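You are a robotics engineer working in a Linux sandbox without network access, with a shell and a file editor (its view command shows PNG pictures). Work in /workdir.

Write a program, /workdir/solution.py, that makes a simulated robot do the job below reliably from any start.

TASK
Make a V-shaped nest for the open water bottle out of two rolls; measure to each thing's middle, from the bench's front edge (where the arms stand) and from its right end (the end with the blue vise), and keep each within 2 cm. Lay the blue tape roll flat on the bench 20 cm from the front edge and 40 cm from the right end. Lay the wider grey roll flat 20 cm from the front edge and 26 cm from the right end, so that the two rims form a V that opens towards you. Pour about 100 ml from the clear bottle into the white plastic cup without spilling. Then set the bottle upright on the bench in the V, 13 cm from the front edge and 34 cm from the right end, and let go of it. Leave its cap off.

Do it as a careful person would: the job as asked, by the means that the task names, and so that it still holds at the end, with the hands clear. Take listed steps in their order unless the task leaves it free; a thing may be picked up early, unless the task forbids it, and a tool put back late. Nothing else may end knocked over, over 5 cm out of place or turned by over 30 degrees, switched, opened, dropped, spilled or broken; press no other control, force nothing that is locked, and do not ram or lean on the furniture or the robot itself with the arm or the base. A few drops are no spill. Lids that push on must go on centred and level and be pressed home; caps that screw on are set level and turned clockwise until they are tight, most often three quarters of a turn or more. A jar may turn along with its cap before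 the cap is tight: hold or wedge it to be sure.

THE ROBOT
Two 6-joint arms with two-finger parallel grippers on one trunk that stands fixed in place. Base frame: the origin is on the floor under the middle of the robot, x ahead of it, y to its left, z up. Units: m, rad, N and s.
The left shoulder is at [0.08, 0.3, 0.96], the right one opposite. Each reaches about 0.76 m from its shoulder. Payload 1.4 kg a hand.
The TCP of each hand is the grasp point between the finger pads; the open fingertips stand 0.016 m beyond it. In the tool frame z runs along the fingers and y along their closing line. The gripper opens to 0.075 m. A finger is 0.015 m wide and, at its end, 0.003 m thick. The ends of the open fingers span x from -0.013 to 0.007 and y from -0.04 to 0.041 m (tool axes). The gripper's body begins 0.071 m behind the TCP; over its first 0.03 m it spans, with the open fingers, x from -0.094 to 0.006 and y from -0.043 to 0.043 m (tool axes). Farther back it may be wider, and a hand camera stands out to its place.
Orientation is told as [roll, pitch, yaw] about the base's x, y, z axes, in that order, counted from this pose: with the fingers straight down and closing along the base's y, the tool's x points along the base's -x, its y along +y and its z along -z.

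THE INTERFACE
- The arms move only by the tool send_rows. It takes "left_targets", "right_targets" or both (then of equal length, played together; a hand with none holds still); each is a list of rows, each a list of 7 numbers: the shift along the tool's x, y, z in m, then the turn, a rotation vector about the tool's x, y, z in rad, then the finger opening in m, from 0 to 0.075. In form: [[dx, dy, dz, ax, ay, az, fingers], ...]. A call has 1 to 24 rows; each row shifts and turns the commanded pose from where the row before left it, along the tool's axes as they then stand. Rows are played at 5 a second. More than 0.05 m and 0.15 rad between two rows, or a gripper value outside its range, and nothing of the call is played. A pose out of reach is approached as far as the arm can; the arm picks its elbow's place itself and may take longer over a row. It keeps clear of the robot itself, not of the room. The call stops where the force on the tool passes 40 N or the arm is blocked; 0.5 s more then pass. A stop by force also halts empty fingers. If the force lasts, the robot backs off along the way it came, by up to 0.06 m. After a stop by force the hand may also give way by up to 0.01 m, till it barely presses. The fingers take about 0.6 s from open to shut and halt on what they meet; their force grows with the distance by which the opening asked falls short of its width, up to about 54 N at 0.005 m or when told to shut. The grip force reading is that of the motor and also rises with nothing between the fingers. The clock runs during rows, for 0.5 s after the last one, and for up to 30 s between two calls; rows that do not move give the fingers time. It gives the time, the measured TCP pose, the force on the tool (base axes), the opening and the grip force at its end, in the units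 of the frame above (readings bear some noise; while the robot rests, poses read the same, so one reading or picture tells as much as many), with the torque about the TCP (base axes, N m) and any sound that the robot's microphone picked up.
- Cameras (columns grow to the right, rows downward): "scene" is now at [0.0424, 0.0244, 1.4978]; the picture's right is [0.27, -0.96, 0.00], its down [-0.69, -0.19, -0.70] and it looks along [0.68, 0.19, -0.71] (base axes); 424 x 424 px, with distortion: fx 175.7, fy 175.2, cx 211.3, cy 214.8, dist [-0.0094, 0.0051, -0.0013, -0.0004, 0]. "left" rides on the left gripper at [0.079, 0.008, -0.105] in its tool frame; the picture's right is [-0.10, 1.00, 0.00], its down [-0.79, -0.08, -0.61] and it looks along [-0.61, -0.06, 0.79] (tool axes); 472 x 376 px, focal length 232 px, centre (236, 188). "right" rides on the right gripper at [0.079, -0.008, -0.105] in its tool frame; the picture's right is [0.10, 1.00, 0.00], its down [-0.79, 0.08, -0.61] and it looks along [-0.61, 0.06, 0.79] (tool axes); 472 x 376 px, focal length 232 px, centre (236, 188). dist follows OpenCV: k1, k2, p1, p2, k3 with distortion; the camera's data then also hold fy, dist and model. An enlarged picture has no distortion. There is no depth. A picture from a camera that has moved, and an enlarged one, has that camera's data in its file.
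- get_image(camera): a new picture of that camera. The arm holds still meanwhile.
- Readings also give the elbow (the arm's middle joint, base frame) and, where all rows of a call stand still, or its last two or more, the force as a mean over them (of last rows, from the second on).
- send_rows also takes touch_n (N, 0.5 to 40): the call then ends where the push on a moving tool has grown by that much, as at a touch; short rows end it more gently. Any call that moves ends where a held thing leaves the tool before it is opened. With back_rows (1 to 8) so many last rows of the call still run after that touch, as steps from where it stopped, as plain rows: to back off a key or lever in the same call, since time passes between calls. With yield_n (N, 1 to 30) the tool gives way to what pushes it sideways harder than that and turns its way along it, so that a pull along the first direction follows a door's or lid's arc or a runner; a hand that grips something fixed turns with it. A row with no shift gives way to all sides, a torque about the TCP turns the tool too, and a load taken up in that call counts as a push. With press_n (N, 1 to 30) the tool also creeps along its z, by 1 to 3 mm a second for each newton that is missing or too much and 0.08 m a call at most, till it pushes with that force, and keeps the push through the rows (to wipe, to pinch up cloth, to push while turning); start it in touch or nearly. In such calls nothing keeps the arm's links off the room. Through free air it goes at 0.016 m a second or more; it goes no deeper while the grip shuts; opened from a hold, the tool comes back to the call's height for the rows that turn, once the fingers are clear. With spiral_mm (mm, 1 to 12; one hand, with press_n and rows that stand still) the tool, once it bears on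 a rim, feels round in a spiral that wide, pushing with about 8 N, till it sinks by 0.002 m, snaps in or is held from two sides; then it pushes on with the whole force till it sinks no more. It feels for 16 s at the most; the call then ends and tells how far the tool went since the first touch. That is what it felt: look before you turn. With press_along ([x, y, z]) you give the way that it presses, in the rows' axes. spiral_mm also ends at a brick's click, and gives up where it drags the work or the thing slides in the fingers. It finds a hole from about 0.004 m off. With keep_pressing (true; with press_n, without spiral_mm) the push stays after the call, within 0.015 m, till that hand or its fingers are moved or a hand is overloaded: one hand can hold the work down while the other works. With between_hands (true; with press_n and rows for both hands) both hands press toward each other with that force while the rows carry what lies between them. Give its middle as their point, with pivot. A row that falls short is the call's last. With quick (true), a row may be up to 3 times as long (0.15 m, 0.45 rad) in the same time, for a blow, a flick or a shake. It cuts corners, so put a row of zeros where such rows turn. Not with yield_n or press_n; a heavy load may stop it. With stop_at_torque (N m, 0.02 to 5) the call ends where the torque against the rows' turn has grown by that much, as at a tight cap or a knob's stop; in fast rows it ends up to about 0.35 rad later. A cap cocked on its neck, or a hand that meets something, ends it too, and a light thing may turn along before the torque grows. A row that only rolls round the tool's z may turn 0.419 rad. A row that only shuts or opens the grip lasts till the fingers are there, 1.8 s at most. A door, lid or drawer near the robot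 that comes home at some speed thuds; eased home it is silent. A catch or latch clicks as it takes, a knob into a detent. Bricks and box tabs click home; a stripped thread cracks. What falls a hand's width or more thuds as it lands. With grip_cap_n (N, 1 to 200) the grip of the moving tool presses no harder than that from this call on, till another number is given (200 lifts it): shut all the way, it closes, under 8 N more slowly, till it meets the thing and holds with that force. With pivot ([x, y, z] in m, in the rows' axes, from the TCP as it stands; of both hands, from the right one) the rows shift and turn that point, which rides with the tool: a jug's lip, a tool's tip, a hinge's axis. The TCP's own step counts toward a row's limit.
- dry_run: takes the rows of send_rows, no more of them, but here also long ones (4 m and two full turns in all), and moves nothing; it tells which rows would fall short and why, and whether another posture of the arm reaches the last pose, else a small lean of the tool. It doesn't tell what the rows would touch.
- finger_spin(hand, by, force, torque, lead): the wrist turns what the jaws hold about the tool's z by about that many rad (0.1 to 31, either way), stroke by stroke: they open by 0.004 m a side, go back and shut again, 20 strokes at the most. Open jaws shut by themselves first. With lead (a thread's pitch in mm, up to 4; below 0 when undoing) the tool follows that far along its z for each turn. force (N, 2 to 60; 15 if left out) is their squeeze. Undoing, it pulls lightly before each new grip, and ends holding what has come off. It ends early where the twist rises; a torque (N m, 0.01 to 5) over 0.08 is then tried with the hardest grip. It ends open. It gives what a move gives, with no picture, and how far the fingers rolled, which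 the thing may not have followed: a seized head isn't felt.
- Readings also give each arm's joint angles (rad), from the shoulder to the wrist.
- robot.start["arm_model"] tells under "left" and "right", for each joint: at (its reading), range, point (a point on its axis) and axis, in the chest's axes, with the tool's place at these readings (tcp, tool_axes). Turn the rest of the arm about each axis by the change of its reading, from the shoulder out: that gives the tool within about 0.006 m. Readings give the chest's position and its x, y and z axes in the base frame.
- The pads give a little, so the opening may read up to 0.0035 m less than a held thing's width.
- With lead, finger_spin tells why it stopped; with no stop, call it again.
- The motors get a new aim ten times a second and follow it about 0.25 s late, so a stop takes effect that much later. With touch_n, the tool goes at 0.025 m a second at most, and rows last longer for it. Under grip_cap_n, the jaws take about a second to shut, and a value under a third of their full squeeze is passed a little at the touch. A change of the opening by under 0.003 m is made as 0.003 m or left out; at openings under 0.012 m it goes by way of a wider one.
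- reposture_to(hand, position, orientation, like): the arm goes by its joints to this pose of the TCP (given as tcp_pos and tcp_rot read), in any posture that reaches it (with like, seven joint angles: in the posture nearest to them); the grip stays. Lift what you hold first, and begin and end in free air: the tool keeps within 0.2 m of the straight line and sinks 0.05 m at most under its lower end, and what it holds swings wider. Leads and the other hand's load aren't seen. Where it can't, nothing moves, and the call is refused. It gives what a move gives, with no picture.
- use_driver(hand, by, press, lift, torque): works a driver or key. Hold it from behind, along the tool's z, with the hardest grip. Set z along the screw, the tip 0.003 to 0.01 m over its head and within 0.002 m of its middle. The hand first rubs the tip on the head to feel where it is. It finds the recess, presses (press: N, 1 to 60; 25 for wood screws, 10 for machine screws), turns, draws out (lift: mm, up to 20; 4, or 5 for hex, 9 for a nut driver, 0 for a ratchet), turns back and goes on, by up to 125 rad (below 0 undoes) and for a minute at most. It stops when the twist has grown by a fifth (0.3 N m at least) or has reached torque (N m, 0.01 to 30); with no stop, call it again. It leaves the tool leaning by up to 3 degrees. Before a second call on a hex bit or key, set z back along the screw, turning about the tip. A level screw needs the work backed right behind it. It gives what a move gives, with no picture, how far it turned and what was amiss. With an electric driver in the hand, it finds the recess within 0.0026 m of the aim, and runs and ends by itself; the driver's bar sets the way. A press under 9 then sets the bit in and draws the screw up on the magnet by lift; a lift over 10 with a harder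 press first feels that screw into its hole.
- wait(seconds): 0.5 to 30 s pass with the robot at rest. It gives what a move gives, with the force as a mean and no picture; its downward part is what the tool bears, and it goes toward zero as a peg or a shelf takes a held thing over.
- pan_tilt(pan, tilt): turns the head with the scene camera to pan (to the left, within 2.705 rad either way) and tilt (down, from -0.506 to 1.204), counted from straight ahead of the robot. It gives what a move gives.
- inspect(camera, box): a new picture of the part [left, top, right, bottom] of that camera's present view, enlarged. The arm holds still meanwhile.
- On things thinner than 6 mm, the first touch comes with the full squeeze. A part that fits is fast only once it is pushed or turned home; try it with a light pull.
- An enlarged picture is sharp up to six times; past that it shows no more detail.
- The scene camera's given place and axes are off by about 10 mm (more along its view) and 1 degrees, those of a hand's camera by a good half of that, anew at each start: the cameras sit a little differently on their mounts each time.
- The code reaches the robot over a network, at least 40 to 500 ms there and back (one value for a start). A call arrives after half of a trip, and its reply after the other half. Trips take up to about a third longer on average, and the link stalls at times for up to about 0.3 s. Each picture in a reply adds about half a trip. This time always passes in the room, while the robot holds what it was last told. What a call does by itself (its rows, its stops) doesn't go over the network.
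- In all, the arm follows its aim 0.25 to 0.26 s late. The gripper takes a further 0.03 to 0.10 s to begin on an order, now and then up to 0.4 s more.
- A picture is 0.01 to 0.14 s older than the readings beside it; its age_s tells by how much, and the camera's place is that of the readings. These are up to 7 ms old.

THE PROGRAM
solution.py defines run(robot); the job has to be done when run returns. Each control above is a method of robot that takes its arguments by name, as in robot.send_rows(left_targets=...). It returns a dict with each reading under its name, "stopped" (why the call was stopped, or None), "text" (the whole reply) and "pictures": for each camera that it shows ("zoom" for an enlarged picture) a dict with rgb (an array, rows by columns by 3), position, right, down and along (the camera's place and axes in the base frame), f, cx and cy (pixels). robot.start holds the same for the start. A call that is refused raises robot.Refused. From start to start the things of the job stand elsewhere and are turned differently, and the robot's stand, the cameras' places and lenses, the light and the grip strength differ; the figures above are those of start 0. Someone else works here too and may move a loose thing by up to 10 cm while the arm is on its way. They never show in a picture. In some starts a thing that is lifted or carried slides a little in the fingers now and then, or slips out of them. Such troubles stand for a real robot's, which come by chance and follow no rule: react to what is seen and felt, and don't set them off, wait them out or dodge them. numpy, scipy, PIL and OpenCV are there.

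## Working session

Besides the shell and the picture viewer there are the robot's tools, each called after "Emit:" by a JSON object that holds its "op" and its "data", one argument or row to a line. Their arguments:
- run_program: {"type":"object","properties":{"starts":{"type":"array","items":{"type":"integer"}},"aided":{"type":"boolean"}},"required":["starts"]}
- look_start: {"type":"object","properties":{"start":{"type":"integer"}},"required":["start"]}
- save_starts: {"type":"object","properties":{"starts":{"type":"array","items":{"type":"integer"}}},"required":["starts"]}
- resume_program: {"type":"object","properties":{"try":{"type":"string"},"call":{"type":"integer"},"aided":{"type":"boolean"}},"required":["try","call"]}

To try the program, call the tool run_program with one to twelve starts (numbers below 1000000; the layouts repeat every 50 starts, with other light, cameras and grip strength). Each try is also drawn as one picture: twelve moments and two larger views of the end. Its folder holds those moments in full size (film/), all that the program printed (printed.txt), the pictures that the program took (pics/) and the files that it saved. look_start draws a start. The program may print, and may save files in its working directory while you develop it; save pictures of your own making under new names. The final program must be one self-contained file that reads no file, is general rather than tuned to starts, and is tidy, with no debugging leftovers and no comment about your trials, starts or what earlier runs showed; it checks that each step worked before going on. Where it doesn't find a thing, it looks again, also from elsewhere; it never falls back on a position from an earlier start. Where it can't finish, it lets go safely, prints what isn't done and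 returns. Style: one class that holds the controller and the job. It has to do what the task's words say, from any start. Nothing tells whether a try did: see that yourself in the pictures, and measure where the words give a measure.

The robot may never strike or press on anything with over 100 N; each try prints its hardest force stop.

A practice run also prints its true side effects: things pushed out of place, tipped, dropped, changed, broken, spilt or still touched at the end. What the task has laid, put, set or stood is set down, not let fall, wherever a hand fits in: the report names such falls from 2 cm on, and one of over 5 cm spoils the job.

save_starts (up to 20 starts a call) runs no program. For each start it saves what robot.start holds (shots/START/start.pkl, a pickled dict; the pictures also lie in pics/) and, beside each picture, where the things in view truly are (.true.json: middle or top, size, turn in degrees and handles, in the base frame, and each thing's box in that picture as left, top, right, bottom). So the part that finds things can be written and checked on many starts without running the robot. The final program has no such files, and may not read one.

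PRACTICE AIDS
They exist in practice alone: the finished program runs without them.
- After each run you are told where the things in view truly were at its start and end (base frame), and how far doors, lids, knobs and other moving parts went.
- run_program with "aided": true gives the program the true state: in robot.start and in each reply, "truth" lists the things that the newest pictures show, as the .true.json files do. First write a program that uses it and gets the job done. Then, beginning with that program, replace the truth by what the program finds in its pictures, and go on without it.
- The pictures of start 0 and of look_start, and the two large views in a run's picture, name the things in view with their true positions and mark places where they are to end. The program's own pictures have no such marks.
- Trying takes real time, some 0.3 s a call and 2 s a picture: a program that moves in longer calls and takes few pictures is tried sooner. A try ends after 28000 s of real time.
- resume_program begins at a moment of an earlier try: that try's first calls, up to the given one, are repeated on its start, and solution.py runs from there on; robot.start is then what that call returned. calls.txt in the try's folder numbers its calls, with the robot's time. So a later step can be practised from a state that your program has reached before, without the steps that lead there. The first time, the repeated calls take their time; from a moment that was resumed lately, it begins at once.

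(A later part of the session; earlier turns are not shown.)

```bash
cd /workdir && cat src/f_pour.py dev/rec.py
```

```text
    # ------------------------------------------------------------------ pouring

    def inner_wall(self, view):
        """The colour of the cup's far wall from its floor up, as greenish blue against red."""
        cup = self.place["cup"]
        close = self.measure(view, "cup")
        found, self.place["cup"] = self.place["cup"], cup
        if np.linalg.norm(found - cup) > 0.01:
            raise RuntimeError("the cup has moved")
        angles = np.arctan2(*(found - view.eye[:2])[::-1]) + np.linspace(-0.5, 0.5, 41)
        heights = LEVELS[:, None, None]
        wall = np.c_[np.cos(angles), np.sin(angles), 0 * angles] * (CUP_INSIDE + CUP_FLARE * heights)
        pixels = np.float32(self.project(close, self.raised(found) + wall + heights * EZ))
        return np.log(cv2.remap(close.image, pixels, None, cv2.INTER_LINEAR) + 10) @ [-1, 0.5, 0.5]

    def gauge(self, view, before):
        """The millilitres in the cup, by the line up to which its wall has changed colour."""
        change = np.median(self.inner_wall(view) - before, axis=1)
        step = -12.5 * ndimage.gaussian_filter1d(change, 5, order=1)
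        level = LEVELS[step.argmax()]
        note("level", np.array([level]), step.max())
        if step.max() < 0.022:
            return self.poured
        return 1e6 * np.pi * (CUP_INSIDE + CUP_FLARE * (level + CUP_FLOOR) / 2) ** 2 * (level - CUP_FLOOR)

    def tilt_to(self, plan, tilt, pace=2.5):
        """Bring the bottle to a tilt, in degrees."""
        grip = plan.grip
        upright = self.pose_at(grip.hand, self.aim[grip.hand])[1] @ self.attitude(0.0, grip.pitch)[2]
        now = np.degrees(np.arccos(min(upright[2], 1.0)))
        tilts = np.linspace(now, tilt, int(abs(tilt - now) / pace) + 2)[1:]
        self.creep(grip.hand, self.pouring(grip, plan.side, np.radians(tilts)), 6)

    def fill_cup(self, plan):
        """Tilt the bottle step by step while the other hand watches the water rise in the cup."""
        hand, tilt = plan.grip.hand, FIRST_TILT
        self.watch()
        try:
            self.tilt_to(plan, tilt)
            self.settle(hand, 0.002)
            view = self.watch()
            before = self.inner_wall(view)
            self.robot.get_image(camera=hand)  # DEV
            while self.poured < POUR_ML - 6 and tilt < MOST_TILT + 4:
                tilt += np.clip((POUR_ML - self.poured) / 35, 0.4, 2.5) if tilt > 68 else 4.0
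                self.tilt_to(plan, tilt)
                self.correct(hand)
                self.check_grip()
                gauged = []
                for _ in range(3 if self.poured else 1):
                    self.reading = self.robot.wait(seconds=1.0)
                    gauged.append(self.gauge(view, before))
                self.poured = np.mean(gauged[-2:])
                note("tilt", tilt, np.degrees(self.joints(hand) - self.aim[hand]).round(1).tolist(), np.round(gauged).tolist(), self.lag(hand))
            self.robot.get_image(camera=hand)  # DEV
        finally:
            self.tilt_to(plan, 0.0, 4.0)
        self.poured = np.mean([self.gauge(view, before) for _ in range(3)])
        note("poured", self.poured)
        if self.poured < ENOUGH_ML and tilt > MOST_TILT:
            raise LookupError("the cup does not fill")

    def pour(self, plan):
        """Pour, and take the bottle on into the V if the grip allows it."""
        grip = plan.grip
        note("POUR", grip.hand, np.degrees([grip.turn, grip.pitch]), plan.side, plan.finishes)
        around = np.arange(12) * np.pi / 6
        level = self.raised(self.place["cup"] + 0.036 * np.c_[np.cos(around), np.sin(around)], 0.03)
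        self.post_watcher(grip, "cup", level, plan.passes, 0.83)
        self.pick_up(grip)
        self.carry(plan.way)
        self.fill_cup(plan)
        self.share_out()
        way = self.way_to_nest(grip, plan.way[-1])
        if way is None:
            way = plan.way[-1:]
        self.watch_over(grip, way[-1], self.holding(grip, way, LIFT))
        self.put_down(way, 0.003)

    # ------------------------------------------------------------------ the whole

    def step(self, plan, slack):
        """Carry out a plan; after trouble, let go. Then look at how things stand."""
        grip = plan.grip
        try:
            if self.airspace(grip.hand, self.aim[grip.hand], self.aim[OTHER[grip.hand]]) < 0.02:
                self.clear_off(grip.hand)
            if plan.side:
                self.pour(plan)
            else:
                self.move(plan, np.clip(slack / 2, 0.0007, 0.003) if plan.finishes else 0.008)
            cup = self.place["cup"]
        except RuntimeError as trouble:
            print("Starting over with the %s: %s." % (grip.name, trouble))
            note("TROUBLE", trouble)
            cup = None if self.holds() == "cup" else self.place["cup"]
            self.break_off()
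            self.find([self.located_view(hand) for hand in HANDS], 0.55)
        self.look_again()
        if cup is not None and np.linalg.norm(self.place["cup"] - cup) > 0.025:
            self.cup_home = self.cup_home + self.place["cup"] - cup  # someone else has moved it

    def work(self):
        """Do the job step by step, and tell how it ended."""
        self.survey()
        note("places", {name: self.measures(place) - [LIPPING, 0] for name, place in self.place.items()})
        for _ in range(14):
            stay, slack = self.share_out()
            if len(stay) == len(THINGS):
                break
            plan = self.next_plan(stay)
            if not plan:
                raise LookupError("no way was found to go on")
            self.step(plan, slack)
        print("poured %.0f" % self.poured, {name: (1000 * (self.measures(place) - [LIPPING, 0])).round().tolist() for name, place in self.place.items()})


# ---- dev recorder
import pickle as _pk, traceback as _tb, copy as _cp
_R=[None]; _QUIET=("watch","width","level","tilt")
def _f(a):
    if isinstance(a,dict): return ' '.join('%s=%s'%(k,_f(v)) for k,v in a.items())
    if isinstance(a,np.ndarray): return str((a*1000).round(1).tolist() if np.abs(a).max()<1 else a.round(1).tolist()).replace(' ','')
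    return '%.4g'%a if isinstance(a,(float,np.floating)) else str(a)
def note(*a):
    t='%d %s'%(len(_R[0].log)-1,' '.join(map(_f,a))); _R[0].notes.append(t)
class _Rec:
    def __init__(s, r): s.r=r; s.start=r.start; s.Refused=r.Refused; s.log=[('start',{},r.start)]; s.notes=[]; s.job=None; s.states={}
    def __getattr__(s, n):
        def f(**k):
            a=getattr(s.r,n)(**k); s.log.append((n,k,a))
            j=s.job; s.states[len(s.log)-1]=_cp.deepcopy({x:getattr(j,x,None) for x in ('aim','command','trim','load','fault','place','grip','opening','bench','final','poured')})
            return a
        return f
def run(robot):
    r=_R[0]=_Rec(robot); job=r.job=NestJob(r)
    try: job.work()
    except Exception: print(''.join(_tb.format_exc().splitlines(True)[-7:]))
    finally:
        _pk.dump((r.log,r.notes),open('log.pkl','wb')); open('notes.txt','w').write('\n'.join(r.notes)+'\n')
        _pk.dump((r.states,{k:v for k,v in job.__dict__.items() if k!='robot'}),open('state.pkl','wb'))
```

```bash
cd /workdir && cat src/c_see.py
```

```text
    # ------------------------------------------------------------------ pictures

    def camera_at(self, hand, joints, fault):
        """The place and the axes (right, down, along) of a hand's camera."""
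        tcp, axes = self.forward(hand, joints + fault[:6])[:2]
        shift, lens = self.mount[hand]
        return tcp + fault[12:] + axes @ (shift + fault[6:9]), axes @ self.turn(fault[9:12]) @ lens

    @staticmethod
    def project(view, points):
        """The pixels of points; what lies behind the camera falls far outside the picture."""
        local = (points - view.eye) @ view.axes
        return view.centre + view.focal * local[..., :2] / np.maximum(local[..., 2:], 1e-4)

    @staticmethod
    def hand_balls(opening):
        """The balls of the fingers, the palm and the camera, in that order."""
        finger = FINGER_BALLS + [0, opening / 2, 0, 0]
        return np.vstack([finger, finger * [1, -1, 1, 1], PALM_BALLS, CAMERA_BALLS])

    def arm_balls(self, hand, joints, opening):
        """The middles and the radii of balls that fill out the hand and the forearm."""
        tcp, axes, elbow, wrist = self.forward(hand, joints + self.fault[hand][:6])
        balls = self.hand_balls(opening)
        middles = tcp[..., None, :] + balls[:, :3] @ np.swapaxes(axes, -1, -2)
        forearm = np.linspace(wrist, elbow, 6, axis=-2)
        return (np.concatenate([middles, forearm], -2) + self.fault[hand][12:],
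                np.concatenate([balls[:, 3], np.full(6, 0.045)]))

    def photograph(self, hand, blur=1.0):
        """A picture from a hand, with its camera's pose by the readings."""
        picture = self.robot.get_image(camera=hand)["pictures"][hand]
        view = self.prepare(picture, blur)
        view.hand, view.joints, view.close_ups = hand, self.joints(hand), {}
        view.play, view.leeway = np.zeros(6), PLAY_SPREAD
        view.arms = {arm: (self.joints(arm), self.reading[arm + "_gripper_width"]) for arm in HANDS}
        view.eye, view.axes = self.camera_at(hand, view.joints, self.fault[hand])
        self.mask_arms(view)
        grey = cv2.cvtColor(picture["rgb"], cv2.COLOR_RGB2GRAY)
        spots, looks = cv2.SIFT_create(contrastThreshold=0.02).detectAndCompute(
            grey, view.free.astype(np.uint8))
        view.spots = np.array([spot.pt for spot in spots]).reshape(-1, 2) - 0.25
        view.looks = np.sqrt(looks / looks.sum(1, keepdims=True)) if spots else np.zeros((0, 128))
        return view

    def close_up(self, view, name):
        """An enlarged picture of a thing, taken while the camera is still where it took the view."""
        pixels = self.project(view, self.outline(name, self.place[name], view.eye, 24)[0])
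        frame = np.array(view.free.shape[::-1])
        size = frame * np.clip(1.25 * (np.ptp(pixels, axis=0) / frame).max(), 1 / 6, 1)
        corner = np.clip((pixels.min(0) + pixels.max(0) - size) / 2, 0, frame - size)
        box = np.concatenate([corner, corner + size]).astype(int).tolist()
        close = self.prepare(self.robot.inspect(camera=view.hand, box=box)["pictures"]["zoom"])
        grid = np.stack(np.indices(close.grain.shape)[::-1], -1)
        close.free = self.lookup(view.free, view.centre + (grid - close.centre) * view.focal / close.focal)
        close.free[[0, -1]] = close.free[:, [0, -1]] = False
        close.eye, close.axes = view.eye, view.axes
        return close

    @staticmethod
    def prepare(picture, blur=1.0):
        """A smoothed picture, and the direction of its edges as a doubled angle."""
        image = cv2.GaussianBlur(picture["rgb"].astype(np.float32), (0, 0), 0.7)
        slope = (cv2.Sobel(image, -1, 1, 0) + 1j * cv2.Sobel(image, -1, 0, 1)) / 8
        square = ndimage.gaussian_filter((slope ** 2).sum(2), blur)
        power = ndimage.gaussian_filter((np.abs(slope) ** 2).sum(2), blur)
        return SimpleNamespace(image=image, grain=square / (power + 25.0 / blur), focal=picture["f"],
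                               centre=np.array([picture["cx"], picture["cy"]]))

    def mask_arms(self, view):
        """Mark the pixels that neither arm covers."""
        free = np.ones(view.image.shape[:2], np.uint8)
        for hand, (joints, opening) in view.arms.items():
            middles, radii = self.arm_balls(hand, joints, opening)
            count = 2 * len(FINGER_BALLS) if hand == view.hand else None
            depths = (middles - view.eye) @ view.axes[:, 2]
            for pixel, depth, radius in list(zip(self.project(view, middles), depths, radii))[:count]:
                if depth > 0.03:
                    cv2.circle(free, tuple(map(int, pixel)), int(view.focal * radius / depth) + 3, 0, -1)
        free[[0, 1, -2, -1]] = free[:, [0, 1, -2, -1]] = free[275:, 75:-75] = 0
        view.free = free > 0

    @staticmethod
    def lookup(table, pixels):
        """The entries of a picture-shaped table at pixels, from its border where they miss it."""
        columns, rows = np.moveaxis(np.rint(pixels), -1, 0)
        return table[np.clip(rows, 0, table.shape[0] - 1).astype(int),
                     np.clip(columns, 0, table.shape[1] - 1).astype(int)]

    def unhidden(self, eye, points, but=()):
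        """Which points none of the known things hides from the eye."""
        seen = np.ones(points.shape[:-1], bool)
        ray = eye - points
        for name, place in self.place.items():
            if name not in but:
                top = np.clip((BENCH_Z + HEIGHT[name] - points[..., 2]) / ray[..., 2], 0, 1)
                top[ray[..., 2] < 0] = 1
                apart = place - points[..., :2]
                share = np.clip((apart * ray[..., :2]).sum(-1) / (ray[..., :2] ** 2).sum(-1), 0, top)
                miss = np.linalg.norm(apart - share[..., None] * ray[..., :2], axis=-1)
                seen &= (top == 0) | (miss > RADIUS[name] + 0.003)
        return seen

    def fingertips(self, views):
        """Where the open fingers end in one hand's pictures, as (tool points, pixels)."""
        bright = np.log(np.max([view.image.max(2) for view in views], axis=0) + 20)
        shift, lens = self.mount[views[0].hand]
        camera = SimpleNamespace(eye=shift, axes=lens, focal=views[0].focal, centre=views[0].centre)
        tips, pixels = [], []
        for side in (1, -1):
            wedge = np.array([[-0.001, 0.0, 0.016], [-0.001, 0.002, 0.016], [0.007, 0.008, -0.015],
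                              [-0.028, 0.0, -0.015]])
            wedge = (wedge + [0, OPEN / 2, 0]) * [1, side, 1]
            corners = self.project(camera, wedge)
            column, row = corners[0].astype(int)
            pattern = np.full((29, 29), 255, np.uint8)
            cv2.fillConvexPoly(pattern, np.int32((corners - [column - 14, row - 8]) * 16), 0, cv2.LINE_AA, 4)
            fit = cv2.matchTemplate(bright[row - 38:row + 51, column - 44:column + 45],
                                    np.float32(pattern), cv2.TM_CCOEFF_NORMED)
            _, best, _, at = cv2.minMaxLoc(cv2.resize(fit, None, fx=5, fy=5, interpolation=cv2.INTER_CUBIC))
            if best > 0.7:
                tips.append([0.003, side * OPEN / 2, 0.018])
                pixels.append(corners[0] + (np.array(at) - 2) / 5 - 30)
        return np.reshape(tips, (-1, 3)), np.reshape(pixels, (-1, 2))

    # ------------------------------------------------------------------ outlines

    @staticmethod
    def outline(name, places, eye, count):
        """Points on the edges that a thing shows to the eye, and the edges' directions there."""
        toward = eye[:2] - places
        bearing = np.arctan2(toward[..., 1:], toward[..., :1])
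        distance = np.linalg.norm(toward, axis=-1, keepdims=True)
        parts = []
        for radius, height, whole in CIRCLES[name]:
            whole = whole and eye[2] > BENCH_Z + height + 0.01
            share = np.linspace(-1, 1, count if whole else count // 2, endpoint=False) + 1 / count
            angle = bearing + share * (np.pi if whole else 1.3)
            parts.append(np.broadcast_arrays(angle, radius, height, 0.0, 1.0, 0.0))
        for low_radius, low, high_radius, high in FLANKS[name]:
            share = np.linspace(0.1, 0.9, max(2, int(count * (high - low) / 0.3)))
            radius = low_radius + share * (high_radius - low_radius)
            for side in (1, -1):
                angle = bearing + side * np.arccos(np.minimum(radius / distance, 1))
                parts.append(np.broadcast_arrays(angle, radius, low + share * (high - low),
                                                 (high_radius - low_radius) / (high - low), 0.0, 1.0))
        angle, radius, height, flare, around, up = np.concatenate(parts, axis=-1)
        cos, sin = np.cos(angle), np.sin(angle)
        return (np.stack([places[..., :1] + radius * cos, places[..., 1:] + radius * sin,
                          BENCH_Z + height], -1),
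                np.stack([flare * cos - around * sin, flare * sin + around * cos, up], -1))

    def on_bench(self, measures, bench=None):
        """Base-frame places for distances from the front edge and from the right end."""
        front, end, skew = self.bench if bench is None else bench
        return [front, end] + np.asarray(measures) @ self.about(EZ, skew)[:2, :2].T

    @staticmethod
    def raised(places, height=0.0):
        places = np.asarray(places)
        return np.concatenate([places, np.full(places.shape[:-1] + (1,), BENCH_Z + height)], -1)

    def agreement(self, view, points, directions, but=()):
        """How well the picture's edges run along an outline at each point, and which show."""
        pixels = self.project(view, points)
        along = (self.project(view, points + 1e-4 * directions) - pixels) @ [1, 1j]
        seen = self.lookup(view.free, pixels) & self.unhidden(view.eye, points, but)
        across = -along.conj() / (along + 1e-12)
        return (self.lookup(view.grain, pixels) * across).real * seen, seen

    def search(self, name, views, middle, reach, step):
        """The place within `reach` of `middle` that best fits a thing's outline, and how well."""
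        offsets = [np.arange(-half, half + step / 2, step) for half in np.broadcast_to(reach, 2)]
        places = middle + np.stack(np.meshgrid(*offsets, indexing="ij"), -1)
        total = weight = 0.0
        for view in views:
            fit, seen = self.agreement(view, *self.outline(name, places, view.eye, 24), (name,))
            total = total + fit.mean(-1)
            weight = weight + seen.mean(-1)
        score = total / np.maximum(weight, 0.4 * len(views))
        for other in self.place.keys() - {name, self.holds()}:
            score *= np.linalg.norm(places - self.place[other], axis=-1) > RADIUS[name] + RADIUS[other] - 0.02
        best = np.unravel_index(score.argmax(), score.shape)
        return places[best], score[best]

    def edge_points(self, view, points, directions, but, reach):
        """For the outline's points that show: the nearest strong edge's pixel and its normal."""
        pixels = self.project(view, points)
        along = self.project(view, points + 1e-4 * directions) - pixels
        normals = along[:, ::-1] * [-1, 1] / (np.linalg.norm(along, axis=1, keepdims=True) + 1e-12)
        offsets = np.arange(-reach - 0.5, reach + 0.6, 0.25)
        probes = pixels[:, None] + offsets[:, None] * normals[:, None]
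        profile = cv2.remap(view.image, np.float32(probes), None, cv2.INTER_CUBIC)
        strength = np.linalg.norm(profile[:, 4:] - profile[:, :-4], axis=2)
        offsets = offsets[2:-2]
        peaks = strength == ndimage.maximum_filter1d(strength, 5, axis=1)
        best = (peaks * np.sqrt(strength) * np.exp(-(offsets / reach) ** 2)).argmax(1)
        inner, each = np.clip(best, 1, len(offsets) - 2), np.arange(len(points))
        before, peak, after = (strength[each, inner + step] for step in (-1, 0, 1))
        fine = offsets[inner] + 0.125 * (after - before) / (2 * peak - before - after + 1e-6)
        good = ((best == inner) & (peak > 6) & self.lookup(view.free, pixels)
                & self.unhidden(view.eye, points, but))
        return good, pixels + fine[:, None] * normals, normals

    def gather_edges(self, views, names, reach):
        """Edges of the bench and the named things: view, owner, point on it, pixel and normal."""
        found = [np.zeros((0, 9))]
        for index, view in enumerate(views):
            for owner, name in enumerate(names):
                close = view.close_ups.get(name, view)
                close.eye, close.axes, zoom = view.eye, view.axes, close.focal / view.focal
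                points, directions = self.outline(name, self.place[name], view.eye, 48)
                good, pixels, normals = self.edge_points(close, points, directions, (name,),
                                                         reach * zoom ** 0.6)
                pixels = view.centre + (pixels - close.centre) / zoom
                points[:, :2] -= self.place[name]
                found.append(np.c_[np.tile([index, owner], (len(good), 1)), points, pixels, normals][good])
            for axis, length in enumerate((0.5, 0.9) if len(views) > 1 else ()):
                measures = np.outer(np.arange(0.01, length, 0.015), np.eye(2)[axis])
                good, pixels, normals = self.edge_points(
                    view, self.raised(self.on_bench(measures)), np.eye(3)[axis], (), reach)
                found.append(np.c_[np.tile([index, -1], (len(good), 1)), self.raised(measures),
                                   pixels, normals][good])
        found = np.vstack(found)
        return found[:, 0].astype(int), found[:, 1].astype(int), found[:, 2:5], found[:, 5:7], found[:, 7:]

    # ------------------------------------------------------------------ calibration

    @staticmethod
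    def pair_up(looks, others):
        """Indices of the spots in two sets that look like each other and like no third."""
        if min(len(looks), len(others)) < 2:
            return np.zeros(0, int), np.zeros(0, int)
        unlike = 1 - looks @ others.T
        best = unlike.argmin(1)
        first, second = np.partition(unlike, 1, axis=1)[:, :2].T
        good = (first < 0.56 * second) & (unlike.argmin(0)[best] == np.arange(len(best)))
        return np.flatnonzero(good), best[good]

    def track(self, views):
        """Landmarks that three views or more show: for each sighting its view, spot and landmark."""
        starts = np.cumsum([0] + [len(view.spots) for view in views])
        links = [np.zeros((2, 0), int)]
        for i, one in enumerate(views):
            for k, two in enumerate(views[:i]):
                ours, theirs = self.pair_up(one.looks, two.looks)
                if len(ours) >= 15:
                    _, good = cv2.findEssentialMat(one.spots[ours], two.spots[theirs], one.focal,
                                                   tuple(one.centre), cv2.RANSAC, 0.999, 1.0)
                    if good is not None and (good > 0).sum() >= 15:
                        links.append(np.array([starts[i] + ours, starts[k] + theirs])[:, good[:, 0] > 0])
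        links = np.hstack(links)
        graph = sparse.coo_matrix((np.ones(links.shape[1]), tuple(links)), (starts[-1],) * 2)
        groups = csgraph.connected_components(graph, directed=False)[1]
        owner = np.repeat(np.arange(len(views)), np.diff(starts))
        sightings = np.bincount(groups)
        distinct = np.bincount(np.unique(np.c_[groups, owner], axis=0)[:, 0])
        keep = np.flatnonzero(((sightings >= 3) & (sightings == distinct))[groups])
        _, first, landmark = np.unique(groups[keep], return_index=True, return_inverse=True)
        spots = np.vstack([view.spots for view in views])[keep]
        self.looks = np.vstack([view.looks for view in views])[keep], landmark
        guesses = np.array([views[index].eye + views[index].axes
                            @ np.append((spot - views[index].centre) / views[index].focal, 1)
                            for index, spot in zip(owner[keep][first], spots[first])]) - ANCHOR
        self.landmarks = np.c_[guesses[:, 1:], np.ones(len(guesses))] / np.maximum(guesses[:, :1], 0.1)
        return owner[keep], landmark, spots

    @staticmethod
    def rays_to(landmarks, eyes):
        """A landmark is kept as its two slopes and its inverse depth, seen from ANCHOR along x."""
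        return np.c_[np.ones(len(landmarks)), landmarks[:, :2]] + landmarks[:, 2:] * (ANCHOR - eyes)

    def adjust(self, views, sightings, names, schedule, tips=None):
        """Fit the cameras' poses and the named things' places to landmarks and edges.

        `names` tells for each thing how far off its place may be. Each round of the schedule gives
        the pixels by which landmarks and edges may be off. With `tips` this is the survey: the
        arms' faults, the bench and the landmarks are fitted too.
        """
        survey = tips is not None
        seen_in, landmark, spots = sightings
        joints = np.array([view.joints for view in views])
        left = np.array([view.hand == "left" for view in views])
        focal, centre = views[0].focal, views[0].centre
        state = np.concatenate([self.fault["left"], self.fault["right"], self.bench,
                                *[self.place[name] for name in names], *[view.play for view in views]])
        spread = np.concatenate([np.tile(FAULT_SPREAD, 2) * survey, np.array([0.1, 0.1, 0.01]) * survey,
                                 np.repeat(list(names.values()), 2), np.repeat([view.leeway for view in views], 6)])
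        places = slice(33, 33 + 2 * len(names))
        expected = np.zeros(len(state))
        expected[30:32], expected[places] = state[30:32], state[places]
        free = np.flatnonzero(spread)

        def cameras(state):
            eyes, axes = np.zeros((len(views), 3)), np.zeros((len(views), 3, 3))
            truly = joints + state[places.stop:].reshape(-1, 6)
            for hand, own, fault in zip(HANDS, (left, ~left), (state[:15], state[15:30])):
                eyes[own], axes[own] = self.camera_at(hand, truly[own], fault)
            return eyes, axes

        def pixels_of(rays, axes):
            local = np.einsum("...i,...ij->...j", rays, axes)
            return centre + focal * local[:, :2] / local[:, 2:]

        def misses(state, landmarks):
            eyes, axes = cameras(state)
            rays = self.rays_to(landmarks[landmark], eyes[seen_in])
            parts = [(pixels_of(rays, axes[seen_in]) - spots).ravel()]
            if edges:
                index, owner, points, pixels, normals = edges
                points = points.copy()
                points[:, :2] += np.append(state[places], [0, 0]).reshape(-1, 2)[owner]
                points[owner < 0, :2] = self.on_bench(points[owner < 0, :2], state[30:33])
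                parts.append(((pixels_of(points - eyes[index], axes[index]) - pixels) * normals).sum(1))
            for hand, fault in zip(HANDS, (state[:15], state[15:30])) if survey else ():
                (shift, lens), (points, pixels) = self.mount[hand], tips[hand]
                parts.append((pixels_of(points - shift - fault[6:9], self.turn(fault[9:12]) @ lens)
                              - pixels).ravel())
            return np.concatenate(parts)

        count = 2 * len(spots)
        for spot_slack, edge_reach in schedule:
            edges = edge_reach and self.gather_edges(views, names, edge_reach)
            miss = misses(state, self.landmarks)
            slopes = np.array([misses(state + nudge, self.landmarks) - miss
                               for nudge in 1e-6 * np.eye(len(state))[free]]).T / 1e-6
            weight = np.full(len(miss), 4.0)
            weight[:count] = np.repeat(4 / (spot_slack ** 2 + (miss[:count].reshape(-1, 2) ** 2).sum(1)), 2)
            if edges:
                part = slice(count, count + len(edges[0]))
                weight[part] = 1 / ((0.2 * edge_reach) ** 2 + miss[part] ** 2)
            normal = slopes.T @ (weight[:, None] * slopes) + np.diag(spread[free] ** -2.0)
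            pull = slopes.T @ (weight * miss) + (state - expected)[free] / spread[free] ** 2
            if survey:
                own = np.array([(misses(state, self.landmarks + nudge) - miss)[:count]
                                for nudge in 1e-6 * np.eye(3)]).T / 1e-6
                columns = 3 * np.repeat(landmark, 2)[:, None] + np.arange(3)
                own = sparse.csr_matrix((own.ravel(), columns.ravel(), 3 * np.arange(count + 1)))
                weighted = own.T @ sparse.diags(weight[:count])
                solve = splu((weighted @ own + 0.1 * sparse.identity(own.shape[1])).tocsc()).solve
                coupling, own_pull = weighted @ slopes[:count], weighted @ miss[:count]
                normal -= coupling.T @ solve(coupling)
                pull -= coupling.T @ solve(own_pull)
            step = -np.linalg.solve(normal, pull)
            if survey:
                self.landmarks -= solve(own_pull + coupling @ step).reshape(-1, 3)
            state[free] += step
            self.fault = {"left": state[:15].copy(), "right": state[15:30].copy()}
            self.bench = state[30:33].copy()
            self.place.update(zip(names, state[places].reshape(-1, 2).copy()))
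            for view, play, eye, axes in zip(views, state[places.stop:].reshape(-1, 6), *cameras(state)):
                view.play, view.eye, view.axes = play.copy(), eye, axes
        return np.linalg.norm(miss[:count].reshape(-1, 2), axis=1)

    def find_bench(self, views):
        """Find the front edge and the right end of the bench, as the lines that fit best."""
        for axis, tries, span in ((0, (0.25, 0.55), (-0.2, 0.4)), (1, (-0.6, -0.1), (0.5, 0.8))):
            across, along = np.meshgrid(np.arange(*tries, 0.002), np.arange(*span, 0.015), indexing="ij")
            points = self.raised(np.stack([along, across] if axis else [across, along], -1))
            fit, seen = np.sum([self.agreement(view, points, np.eye(3)[1 - axis]) for view in views], (0, 3))
            score = fit / np.maximum(seen, 0.2 * len(views) * along.shape[1])
            if score.max() < 0.4:
                raise RuntimeError("the edges of the bench were not found")
            self.bench[axis] = across[score.argmax(), 0]

    def map_clutter(self, views):
        """Map how far each spot of the bench is from stuff that has no part in the job."""
        measures = np.stack(np.indices(MAP_SHAPE), -1) * MAP_STEP
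        points = self.raised(self.on_bench(measures))
        bare = (measures < 0.02).any(-1)
        for view in views:
            pixels = self.project(view, points)
            flat = np.log(cv2.remap(view.image, np.float32(pixels), None, cv2.INTER_LINEAR) + 20)
            detail = np.linalg.norm(cv2.Laplacian(cv2.GaussianBlur(flat, (0, 0), 0.8), -1), axis=2)
            plain = (self.lookup(view.free, pixels) & self.unhidden(view.eye, points)
                     & (ndimage.maximum_filter(detail, 2) < 0.025))
            if plain.any():
                hue = flat[..., ::2] - flat[..., 1:2]
                plain &= np.linalg.norm(hue - np.median(hue[plain], axis=0), axis=2) < 0.25
                bare |= self.large_patches(ndimage.binary_opening(plain, iterations=2), 0.013)
        for name, place in self.place.items():
            bare |= np.linalg.norm(points[..., :2] - place, axis=2) < RADIUS[name] + 0.025
        clutter = self.large_patches(ndimage.binary_opening(~bare, np.ones((7, 7))), 0.005)
        self.clutter = ndimage.distance_transform_edt(~clutter) * MAP_STEP

    @staticmethod
    def large_patches(marked, area):
        patches = ndimage.label(marked)[0]
        return marked & (np.bincount(patches.ravel())[patches] * MAP_STEP ** 2 > area)

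    def sightings_in(self, views):
        """The landmarks of the survey that show in later views, in the form that `track` gives."""
        looks, landmarks = self.looks
        found = [np.zeros((0, 4))]
        for index, view in enumerate(views):
            pixels = self.project(view, view.eye + self.rays_to(self.landmarks, view.eye))[landmarks]
            near = np.abs(view.spots[:, None] - pixels).max(2) < 10
            alike = near * (view.looks @ looks.T)
            good = alike.max(1) > 0.92
            found.append(np.c_[np.full(len(good), index), landmarks[alike.argmax(1)], view.spots][good])
        found = np.vstack(found)
        return found[:, 0].astype(int), found[:, 1].astype(int), found[:, 2:]

    def keep_fixed_landmarks(self, misses):
        """Forget the sightings that fit badly, and those of the things that will be moved."""
        looks, landmarks = self.looks
        points = ANCHOR + self.rays_to(self.landmarks, ANCHOR) / np.maximum(self.landmarks[:, 2:], 1e-3)
        fixed = np.bincount(landmarks, misses < 1) >= 3
        for name, place in self.place.items():
            fixed &= np.linalg.norm(points[:, :2] - place, axis=1) > RADIUS[name] + 0.03
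        keep = fixed[landmarks] & (misses < 1)
        self.looks = looks[keep], landmarks[keep]
```

```bash
cd /workdir && cat src/d_plan.py
```

```text
    # ------------------------------------------------------------------ planning

    def measures(self, places):
        """The distances of base-frame places from the front edge and from the right end."""
        return (places - self.bench[:2]) @ self.about(EZ, self.bench[2])[:2, :2]

    def gaps(self, middles, radii, but=()):
        """How far the nearest of some balls is from the clutter and the things on the bench."""
        places, rise = middles[..., :2], middles[..., 2] - BENCH_Z
        aside = self.lookup(self.clutter, self.measures(places)[..., ::-1] / MAP_STEP)
        gap = np.hypot(aside, np.maximum(rise - CLUTTER_HEIGHT, 0))
        for name, place in self.place.items():
            if name not in but:
                aside = np.linalg.norm(places - place, axis=-1) - RADIUS[name]
                apart = np.hypot(np.maximum(aside, 0), np.maximum(rise - HEIGHT[name], 0))
                gap = np.minimum(gap, apart - 0.008 * (name == "bottle"))
        return (gap - radii).min(-1)

    def elbow_room(self, name, places, but=()):
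        """How far a thing that stood at these places would be from all else, and from the edges."""
        measures = self.measures(places)
        room = np.minimum(self.lookup(self.clutter, measures[..., ::-1] / MAP_STEP) + 0.01,
                          measures.min(-1) + RADIUS[name] / 2)
        for other, place in self.place.items():
            if other != name and other not in but:
                room = np.minimum(room, np.linalg.norm(places - place, axis=-1) - RADIUS[other])
        return room - RADIUS[name]

    @staticmethod
    def ease(joints):
        """How far a posture is from the joints' ends, from a straight arm and from a folded one."""
        return (np.minimum(joints - JOINT_MIN, JOINT_MAX - joints) - [0.06, 0.06, 0.15, 0.06, 0.06, 0.06]).min(-1)

    def airspace(self, hand, joints, others):
        """How far an empty hand is from the bench, all on it, the trunk and the other arm's postures."""
        middles, radii = self.arm_balls(hand, joints, OPEN)
        theirs, their_radii = self.arm_balls(OTHER[hand], np.atleast_2d(others), OPEN)
        apart = cKDTree(theirs.reshape(-1, 3)).query(middles, distance_upper_bound=0.25)[0] - their_radii.max()
        trunk = np.linalg.norm(middles[..., :2], axis=-1) - 0.17
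        fixed = np.minimum(np.minimum(apart, trunk), middles[..., 2] - BENCH_Z)
        return np.minimum(self.gaps(middles, radii), (fixed - radii).min(-1))

    def postures(self, hand, count):
        """The survey's postures, followed by random ones."""
        drawn = self.random.uniform([-0.5, -0.8, 0.5, -0.3, -1.3, -1.95], [1.1, 1.0, 2.3, 1.45, 1.3, 1.95], (count, 6))
        return np.vstack([SURVEY, drawn]) * ([-1, 1, 1, 1, -1, -1] if hand == "left" else 1)

    def route(self, hand, goal):
        """A posture by way of which an empty hand gets to the goal through free air."""
        start, other = self.aim[hand], self.aim[OTHER[hand]]
        middle = (start + goal) / 2
        vias = np.vstack([middle, self.postures(hand, 100), *[
            centre + self.random.normal(0, 0.25, (60, 6)) for centre in (start, middle, goal)]])
        vias = vias[self.ease(vias) > -0.1]
        paths = np.concatenate([np.linspace(start, vias, 12, axis=1), np.linspace(vias, goal, 12, axis=1)], 1)
        tcp = self.forward(hand, paths)[0]
        from_ends = [np.linalg.norm(tcp - tcp[:, end, None], axis=2) for end in (0, -1)]
        room = self.airspace(hand, paths, other)
        wanted = np.minimum(np.minimum(room[:, :1] + from_ends[0] / 5, room[:, -1:] + from_ends[1] / 5), 0.04)
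        lack = (wanted - room).max(1)
        if lack.min() > 0.02:
            raise RuntimeError("there is no free way for the %s hand" % hand)
        return vias[(np.linalg.norm(np.diff(paths, axis=1), axis=2).sum(1) + 300 * lack).argmin()]

    def station(self, hand, points, name, busy, grip, steep):
        """A posture whose camera sees the points past the other arm, which will pass the `busy`
        postures and end in the last one. `steep` is the sine that the line of sight should have."""
        joints = np.vstack([self.aim[hand], self.postures(hand, 30000)])
        liking = np.ones(len(joints))
        liking[:1 + len(SURVEY)] = [1.3] + [1.4] * len(SURVEY)
        eyes, axes = self.camera_at(hand, joints, self.fault[hand])
        rays = points.mean(0) - eyes
        distance = np.linalg.norm(rays, axis=1)
        right, down, along = np.einsum("ni,nij->jn", rays, axes)
        liking *= np.clip(1 - (steep + rays[:, 2] / distance) / 0.2, 0, 1) ** 2
        keep = np.flatnonzero((np.abs(right) < 0.75 * along) & (np.abs(down / along + 0.33) < 0.27)
                              & (along > 0) & (liking > 0) & (distance > 0.22))
        keep = keep[self.airspace(hand, joints[keep], busy) > 0.04]
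        middles, radii = self.arm_balls(grip.hand, busy[-1], HOLDS[grip.name].opening)
        if name != grip.name:
            middles, radii = map(np.concatenate, zip((middles, radii), self.bottle_balls(grip, busy[-1])))
        landmarks = self.landmarks[np.unique(self.looks[1])]
        scores = []
        for index in keep:
            sight = eyes[index] - points
            share = np.clip(((middles[:, None] - points) * sight).sum(2) / (sight ** 2).sum(1), 0, 1)
            clear = np.linalg.norm(points + share[..., None] * sight - middles[:, None], axis=2) > radii[:, None]
            seen = clear.all(0) & self.unhidden(eyes[index], points, (name, grip.name))
            local = self.rays_to(landmarks, eyes[index]) @ axes[index]
            marks = (np.abs(local[:, :2] + [0, 0.2] * local[:, 2:]) < [1.0, 0.6] * local[:, 2:]).all(1).mean()
            scores.append(liking[index] * seen.mean() ** 2 * min(0.1 + marks, 0.4) / (distance[index] + 0.1))
        if not np.any(scores):
            raise RuntimeError("the %s camera gets no view of the %s" % (hand, name))
        note("station", hand, keep[np.argmax(scores)], max(scores), distance[keep[np.argmax(scores)]])
        return joints[keep[np.argmax(scores)]]

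    @staticmethod
    def grip_offset(name, pitch, side):
        """Where the TCP is from the middle of a thing's foot: ahead, to the left and up."""
        hold, sin, cos = HOLDS[name], np.sin(pitch), np.cos(pitch)
        if name == "bottle":  # as low as the camera under the hand allows
            return np.array([0.0, 0.0, max(0.075, 0.04 + 0.082 * sin - 0.11 * cos)])
        depth = min(hold.depth, (hold.chord - 0.02 * cos) * cos / sin)
        return np.array([depth * sin / cos / 2 - 0.003 * cos - 0.016 * sin, side * hold.wall,
                         HEIGHT[name] - depth + 0.016 * cos + 0.007 * sin])

    def grips(self, name):
        """The ways to hold a thing, each with a cost."""
        hold = HOLDS[name]
        for hand, turn, side in product(HANDS, np.radians(range(-60, 61, 12)), (1, -1) if hold.wall else (0,)):
            for rank, pitch in enumerate(np.radians(hold.pitches)):
                kinds = ((name, hand), (name, hand, side, rank), (name, hand, side, turn))
                cost = 0.1 * rank + 0.03 * rank ** 2 + 0.8 * abs(turn) + 0.15 * sum(map(self.mishaps.__getitem__, kinds))
                yield SimpleNamespace(name=name, hand=hand, turn=turn, pitch=pitch, origin=self.place[name],
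                                      offset=self.grip_offset(name, pitch, side), kinds=kinds, cost=cost,
                                      lean=-side * CUP_FLARE * (name == "cup"))

    def holding(self, grip, places, lift=0.0, back=0.0, tilt=0.0):
        """The postures that hold a thing at these places, or stand back from that.

        The tool swings with the arm, save with the cup, which must not be turned. A tilt turns it
        about the level line through the TCP that points ahead."""
        places, lift, back = np.asarray(places), np.asarray(lift)[..., None], np.asarray(back)[..., None]
        level = self.about(EZ, self.heading(grip, places))
        tcp = self.raised(places) + level @ grip.offset + lift * EZ - back * level[..., 0]
        axes = level @ self.about(EX, tilt + grip.lean) @ self.attitude(0.0, grip.pitch)
        return self.joints_for(grip.hand, tcp, axes)

    @staticmethod
    def heading(grip, places):
        x, y = np.moveaxis((grip.origin if grip.name == "cup" else places) - BASE[grip.hand][:2], -1, 0)
        return np.arctan2(y, x) + grip.turn

    def way_in(self, grip, place, stages=np.linspace(0, 3, 7)):
        """The postures from the stand-off, at stage 0, to the hold, at stage 3."""
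        back, lift = (np.interp(stages, range(4), part) for part in np.transpose(HOLDS[grip.name].way))
        return self.holding(grip, place, lift, back)

    def bottle_balls(self, grip, joints):
        """Balls that fill out the bottle in the hand."""
        tcp, axes = self.pose_at(grip.hand, joints)
        heights, radii = BOTTLE_BALLS.T
        local = (np.outer(heights, EZ) - grip.offset) @ self.attitude(0.0, grip.pitch)
        return tcp[..., None, :] + local @ np.swapaxes(axes, -1, -2), radii

    def strain(self, grip, joints, opening, but):
        """A cost for postures: it grows near things and near the joints' ends, and is infinite there."""
        room = self.gaps(*self.arm_balls(grip.hand, joints, opening), (grip.name, *but))
        ease = self.ease(joints)
        return np.where((room < ROOM) | (ease < 0), np.inf, np.exp((ROOM - room) / 0.008) * 2 + np.exp(-ease / 0.1))

    def carry_way(self, grip, start, goal, but=()):
        """Places that lead a held thing round the others, just above the bench, and their cost."""
        if np.linalg.norm(goal - start) < 0.02:
            return np.array([start, goal]), 0.0
        corner = goal - 0.01 * np.floor(self.measures(goal) / 0.01)
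        places = (corner + 0.01 * np.stack(np.indices((42, 92)), -1)).reshape(-1, 2)
        first, last = (np.linalg.norm(places - end, axis=1).argmin() for end in (start, goal))
        room = self.elbow_room(grip.name, places, but)
        from_ends = np.minimum(*(np.linalg.norm(places - end, axis=1) for end in (start, goal)))
        free = np.flatnonzero(room > np.minimum(from_ends / 2 - 0.008, ROOM))
        cost = np.full(len(places), np.inf)
        cost[free] = 1 + 8 * np.exp(-room[free] / 0.01) + self.strain(
            grip, self.holding(grip, places[free], LIFT), HOLDS[grip.name].width, but)
        free = np.flatnonzero(np.isfinite(cost))
        one, two = free[cKDTree(places[free]).query_pairs(0.023, output_type="ndarray").T]
        lengths = np.linalg.norm(places[one] - places[two], axis=1) * (cost[one] + cost[two]) / 2
        graph = sparse.csr_matrix((lengths, (one, two)), (len(places),) * 2)
        totals, before = csgraph.dijkstra(graph, False, last, True)
        if np.isinf(totals[first]):
            return None, np.inf
        way = [start]
        node = before[first]
        while node >= 0:
            way.append(places[node])
            node = before[node]
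        return np.array(way), totals[first]

    def plan_carry(self, name, goal, but=()):
        """The best grip and way to bring a thing to the goal, if the things in `but` were gone."""
        start, grips, plans = self.place[name], [], []
        if self.elbow_room(name, goal, but) < -0.002:
            return None
        for grip in self.grips(name):
            joints = self.way_in(grip, np.array([[start], [goal]]))
            if self.ease(joints).min() > 0:
                grip.cost += self.strain(grip, joints, HOLDS[name].opening, but).max()
                grips.append(grip)
        for grip in sorted(grips, key=lambda grip: grip.cost)[:12]:
            if np.isfinite(grip.cost) and len(plans) < 3:
                way, cost = self.carry_way(grip, start, goal, but)
                if way is not None:
                    passes = np.vstack([self.way_in(grip, start), self.holding(grip, way, LIFT),
                                        self.way_in(grip, goal)])
                    plans.append(SimpleNamespace(grip=grip, way=way, passes=passes, cost=grip.cost + cost,
                                                 side=0, finishes=True))
        return min(plans, key=lambda plan: plan.cost, default=None)

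    def plan_pour(self, but=()):
        """The best grip and way to bring the bottle beside the cup and tilt it there."""
        start, options, plans = self.place["bottle"], [], []
        for grip in self.grips("bottle"):
            way_in = self.way_in(grip, start)
            if self.ease(way_in).min() > 0:
                grip.cost += self.strain(grip, way_in, OPEN, but).max()
                for side in (1, -1):
                    joints = self.pouring(grip, side, np.radians(np.linspace(0, MOST_TILT, 18)))
                    room = min(self.gaps(*self.bottle_balls(grip, joints), ("bottle", *but)).min(),
                               self.elbow_room("bottle", self.pour_place(grip, side), but))
                    middles, radii = self.arm_balls(grip.hand, joints, HOLDS["bottle"].width)
                    if min(room, (middles[..., 2] - radii).min() - BENCH_Z) > ROOM:
                        cost = self.strain(grip, joints, HOLDS["bottle"].width, but).max()
                        options.append((grip.cost + cost + (side != SIDE[grip.hand]), grip, side, joints))
        for cost, grip, side, joints in sorted(options, key=lambda option: option[0])[:16]:
            way, length = self.carry_way(grip, start, self.pour_place(grip, side), but)
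            if np.isfinite(cost + length):
                passes = np.vstack([self.way_in(grip, start), self.holding(grip, way, LIFT), joints])
                plans.append(SimpleNamespace(grip=grip, way=way, passes=passes, side=side, cost=cost + length,
                                             finishes=self.way_to_nest(grip, way[-1]) is not None))
                if plans[-1].finishes:
                    return plans[-1]
        return plans[0] if plans else None

    def way_to_nest(self, grip, start):
        """The way by which the bottle gets into the V without a change of grip, if there is one."""
        if np.isfinite(self.strain(grip, self.way_in(grip, self.final["bottle"]), OPEN, ()).max()):
            return self.carry_way(grip, start, self.final["bottle"])[0]
        return None

    def pour_place(self, grip, side):
        """Where the bottle is held to pour: square to the hand's heading, left of the cup for side 1."""
        place, beside = self.place["cup"], [-0.01, side * (HEIGHT["bottle"] - grip.offset[2] + 0.015)]
        for _ in range(5):
            place = self.place["cup"] + self.about(EZ, self.heading(grip, place))[:2, :2] @ beside
        return place

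    def pouring(self, grip, side, tilts):
        """The postures that tilt the bottle towards the cup, with its mouth at one height over it."""
        neck = HEIGHT["bottle"] - grip.offset[2]
        lift = np.maximum(MOUTH_HEIGHT - neck * np.cos(tilts), 0.125) - grip.offset[2]
        lift = LIFT + (lift - LIFT) * np.minimum(tilts / 0.25, 1)
        return self.holding(grip, self.pour_place(grip, side), lift, tilt=side * tilts)

    def parkings(self, name, plan):
        """Plans that take a thing out of the way of another plan and off the final places."""
        grip, here = plan.grip, self.place[name]
        places = self.on_bench(np.stack(np.indices((17, 45)), -1).reshape(-1, 2) * 0.02 + 0.05)
        middles, radii = self.arm_balls(grip.hand, plan.passes, HOLDS[grip.name].opening)
        low = middles[..., 2] - radii < BENCH_Z + HEIGHT[name] + 0.03
        discs = np.vstack([np.c_[middles[low, :2], np.broadcast_to(radii, low.shape)[low]],
                           np.c_[plan.way, np.full(len(plan.way), RADIUS[grip.name])],
                           [[*self.final[other], RADIUS[other]] for other in THINGS]])
        room = (np.linalg.norm(places[:, None] - discs[:, :2], axis=2) - discs[:, 2]).min(1) - RADIUS[name]
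        room = np.minimum(room, self.elbow_room(name, places) + 0.01)
        cost = np.linalg.norm(places - here, axis=1) + 0.15 * np.exp(-(room - 0.025) / 0.02)
        cost[(room < 0.02) | (np.linalg.norm(places - here, axis=1) < 0.02)] = np.inf
        for _ in range(12):
            best = cost.argmin()
            parking = np.isfinite(cost[best]) and self.plan_carry(name, places[best])
            if parking:
                parking.finishes = False
                yield parking
            cost[np.linalg.norm(places - places[best], axis=1) < (0.09 if parking else 0.05)] = np.inf

    def arrange(self, fixed):
        """Share out the leeway: the final places, with the `fixed` things left where they are.

        Gives the places and the least slack that they leave to any limit or between two things.
        """
        anchors = np.array([self.cup_home if name == "cup" else self.goal(name) for name in THINGS])
        limits = np.array([self.cup_leeway if name == "cup" else TOLERANCE for name in THINGS])
        radii, reach, now = (np.array([table[name] for name in THINGS]) for table in (RADIUS, REACH, self.place))
        loose = np.array([name not in fixed for name in THINGS])
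        one, two = np.triu_indices(len(THINGS), 1)
        counts = np.concatenate([np.ones_like(loose), loose[one] | loose[two]])

        def laid_out(shares):
            return np.where(loose[:, None], anchors + limits[:, None] * shares.reshape(-1, 2), now)

        def slack(places):
            apart = np.linalg.norm(places[one] - places[two], axis=1) - radii[one] - radii[two]
            return np.concatenate([limits - np.linalg.norm(places - anchors, axis=1), apart])[counts]

        def cost(shares):
            places = laid_out(shares)
            beyond = np.linalg.norm(np.abs(places) - BASE["left"][:2], axis=1) - reach
            return (np.logaddexp.reduce(np.append(-slack(places) / 0.0015, -5.0)) + 0.5 * shares @ shares
                    + (np.maximum(beyond[loose], 0) ** 2).sum() / 0.002 ** 2)

        tries = [minimize(cost, np.outer(0.8 * (limits > TOLERANCE), way).ravel(), tol=1e-3)
                 for way in ((1, 0), (0, 1), (-1, 0), (0, -1))]
        places = laid_out(min(tries, key=lambda result: result.fun).x)
        return dict(zip(THINGS, places)), slack(places).min()

    def goal(self, name):
        return self.on_bench(np.add(GOALS[name], [LIPPING, 0]))
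```

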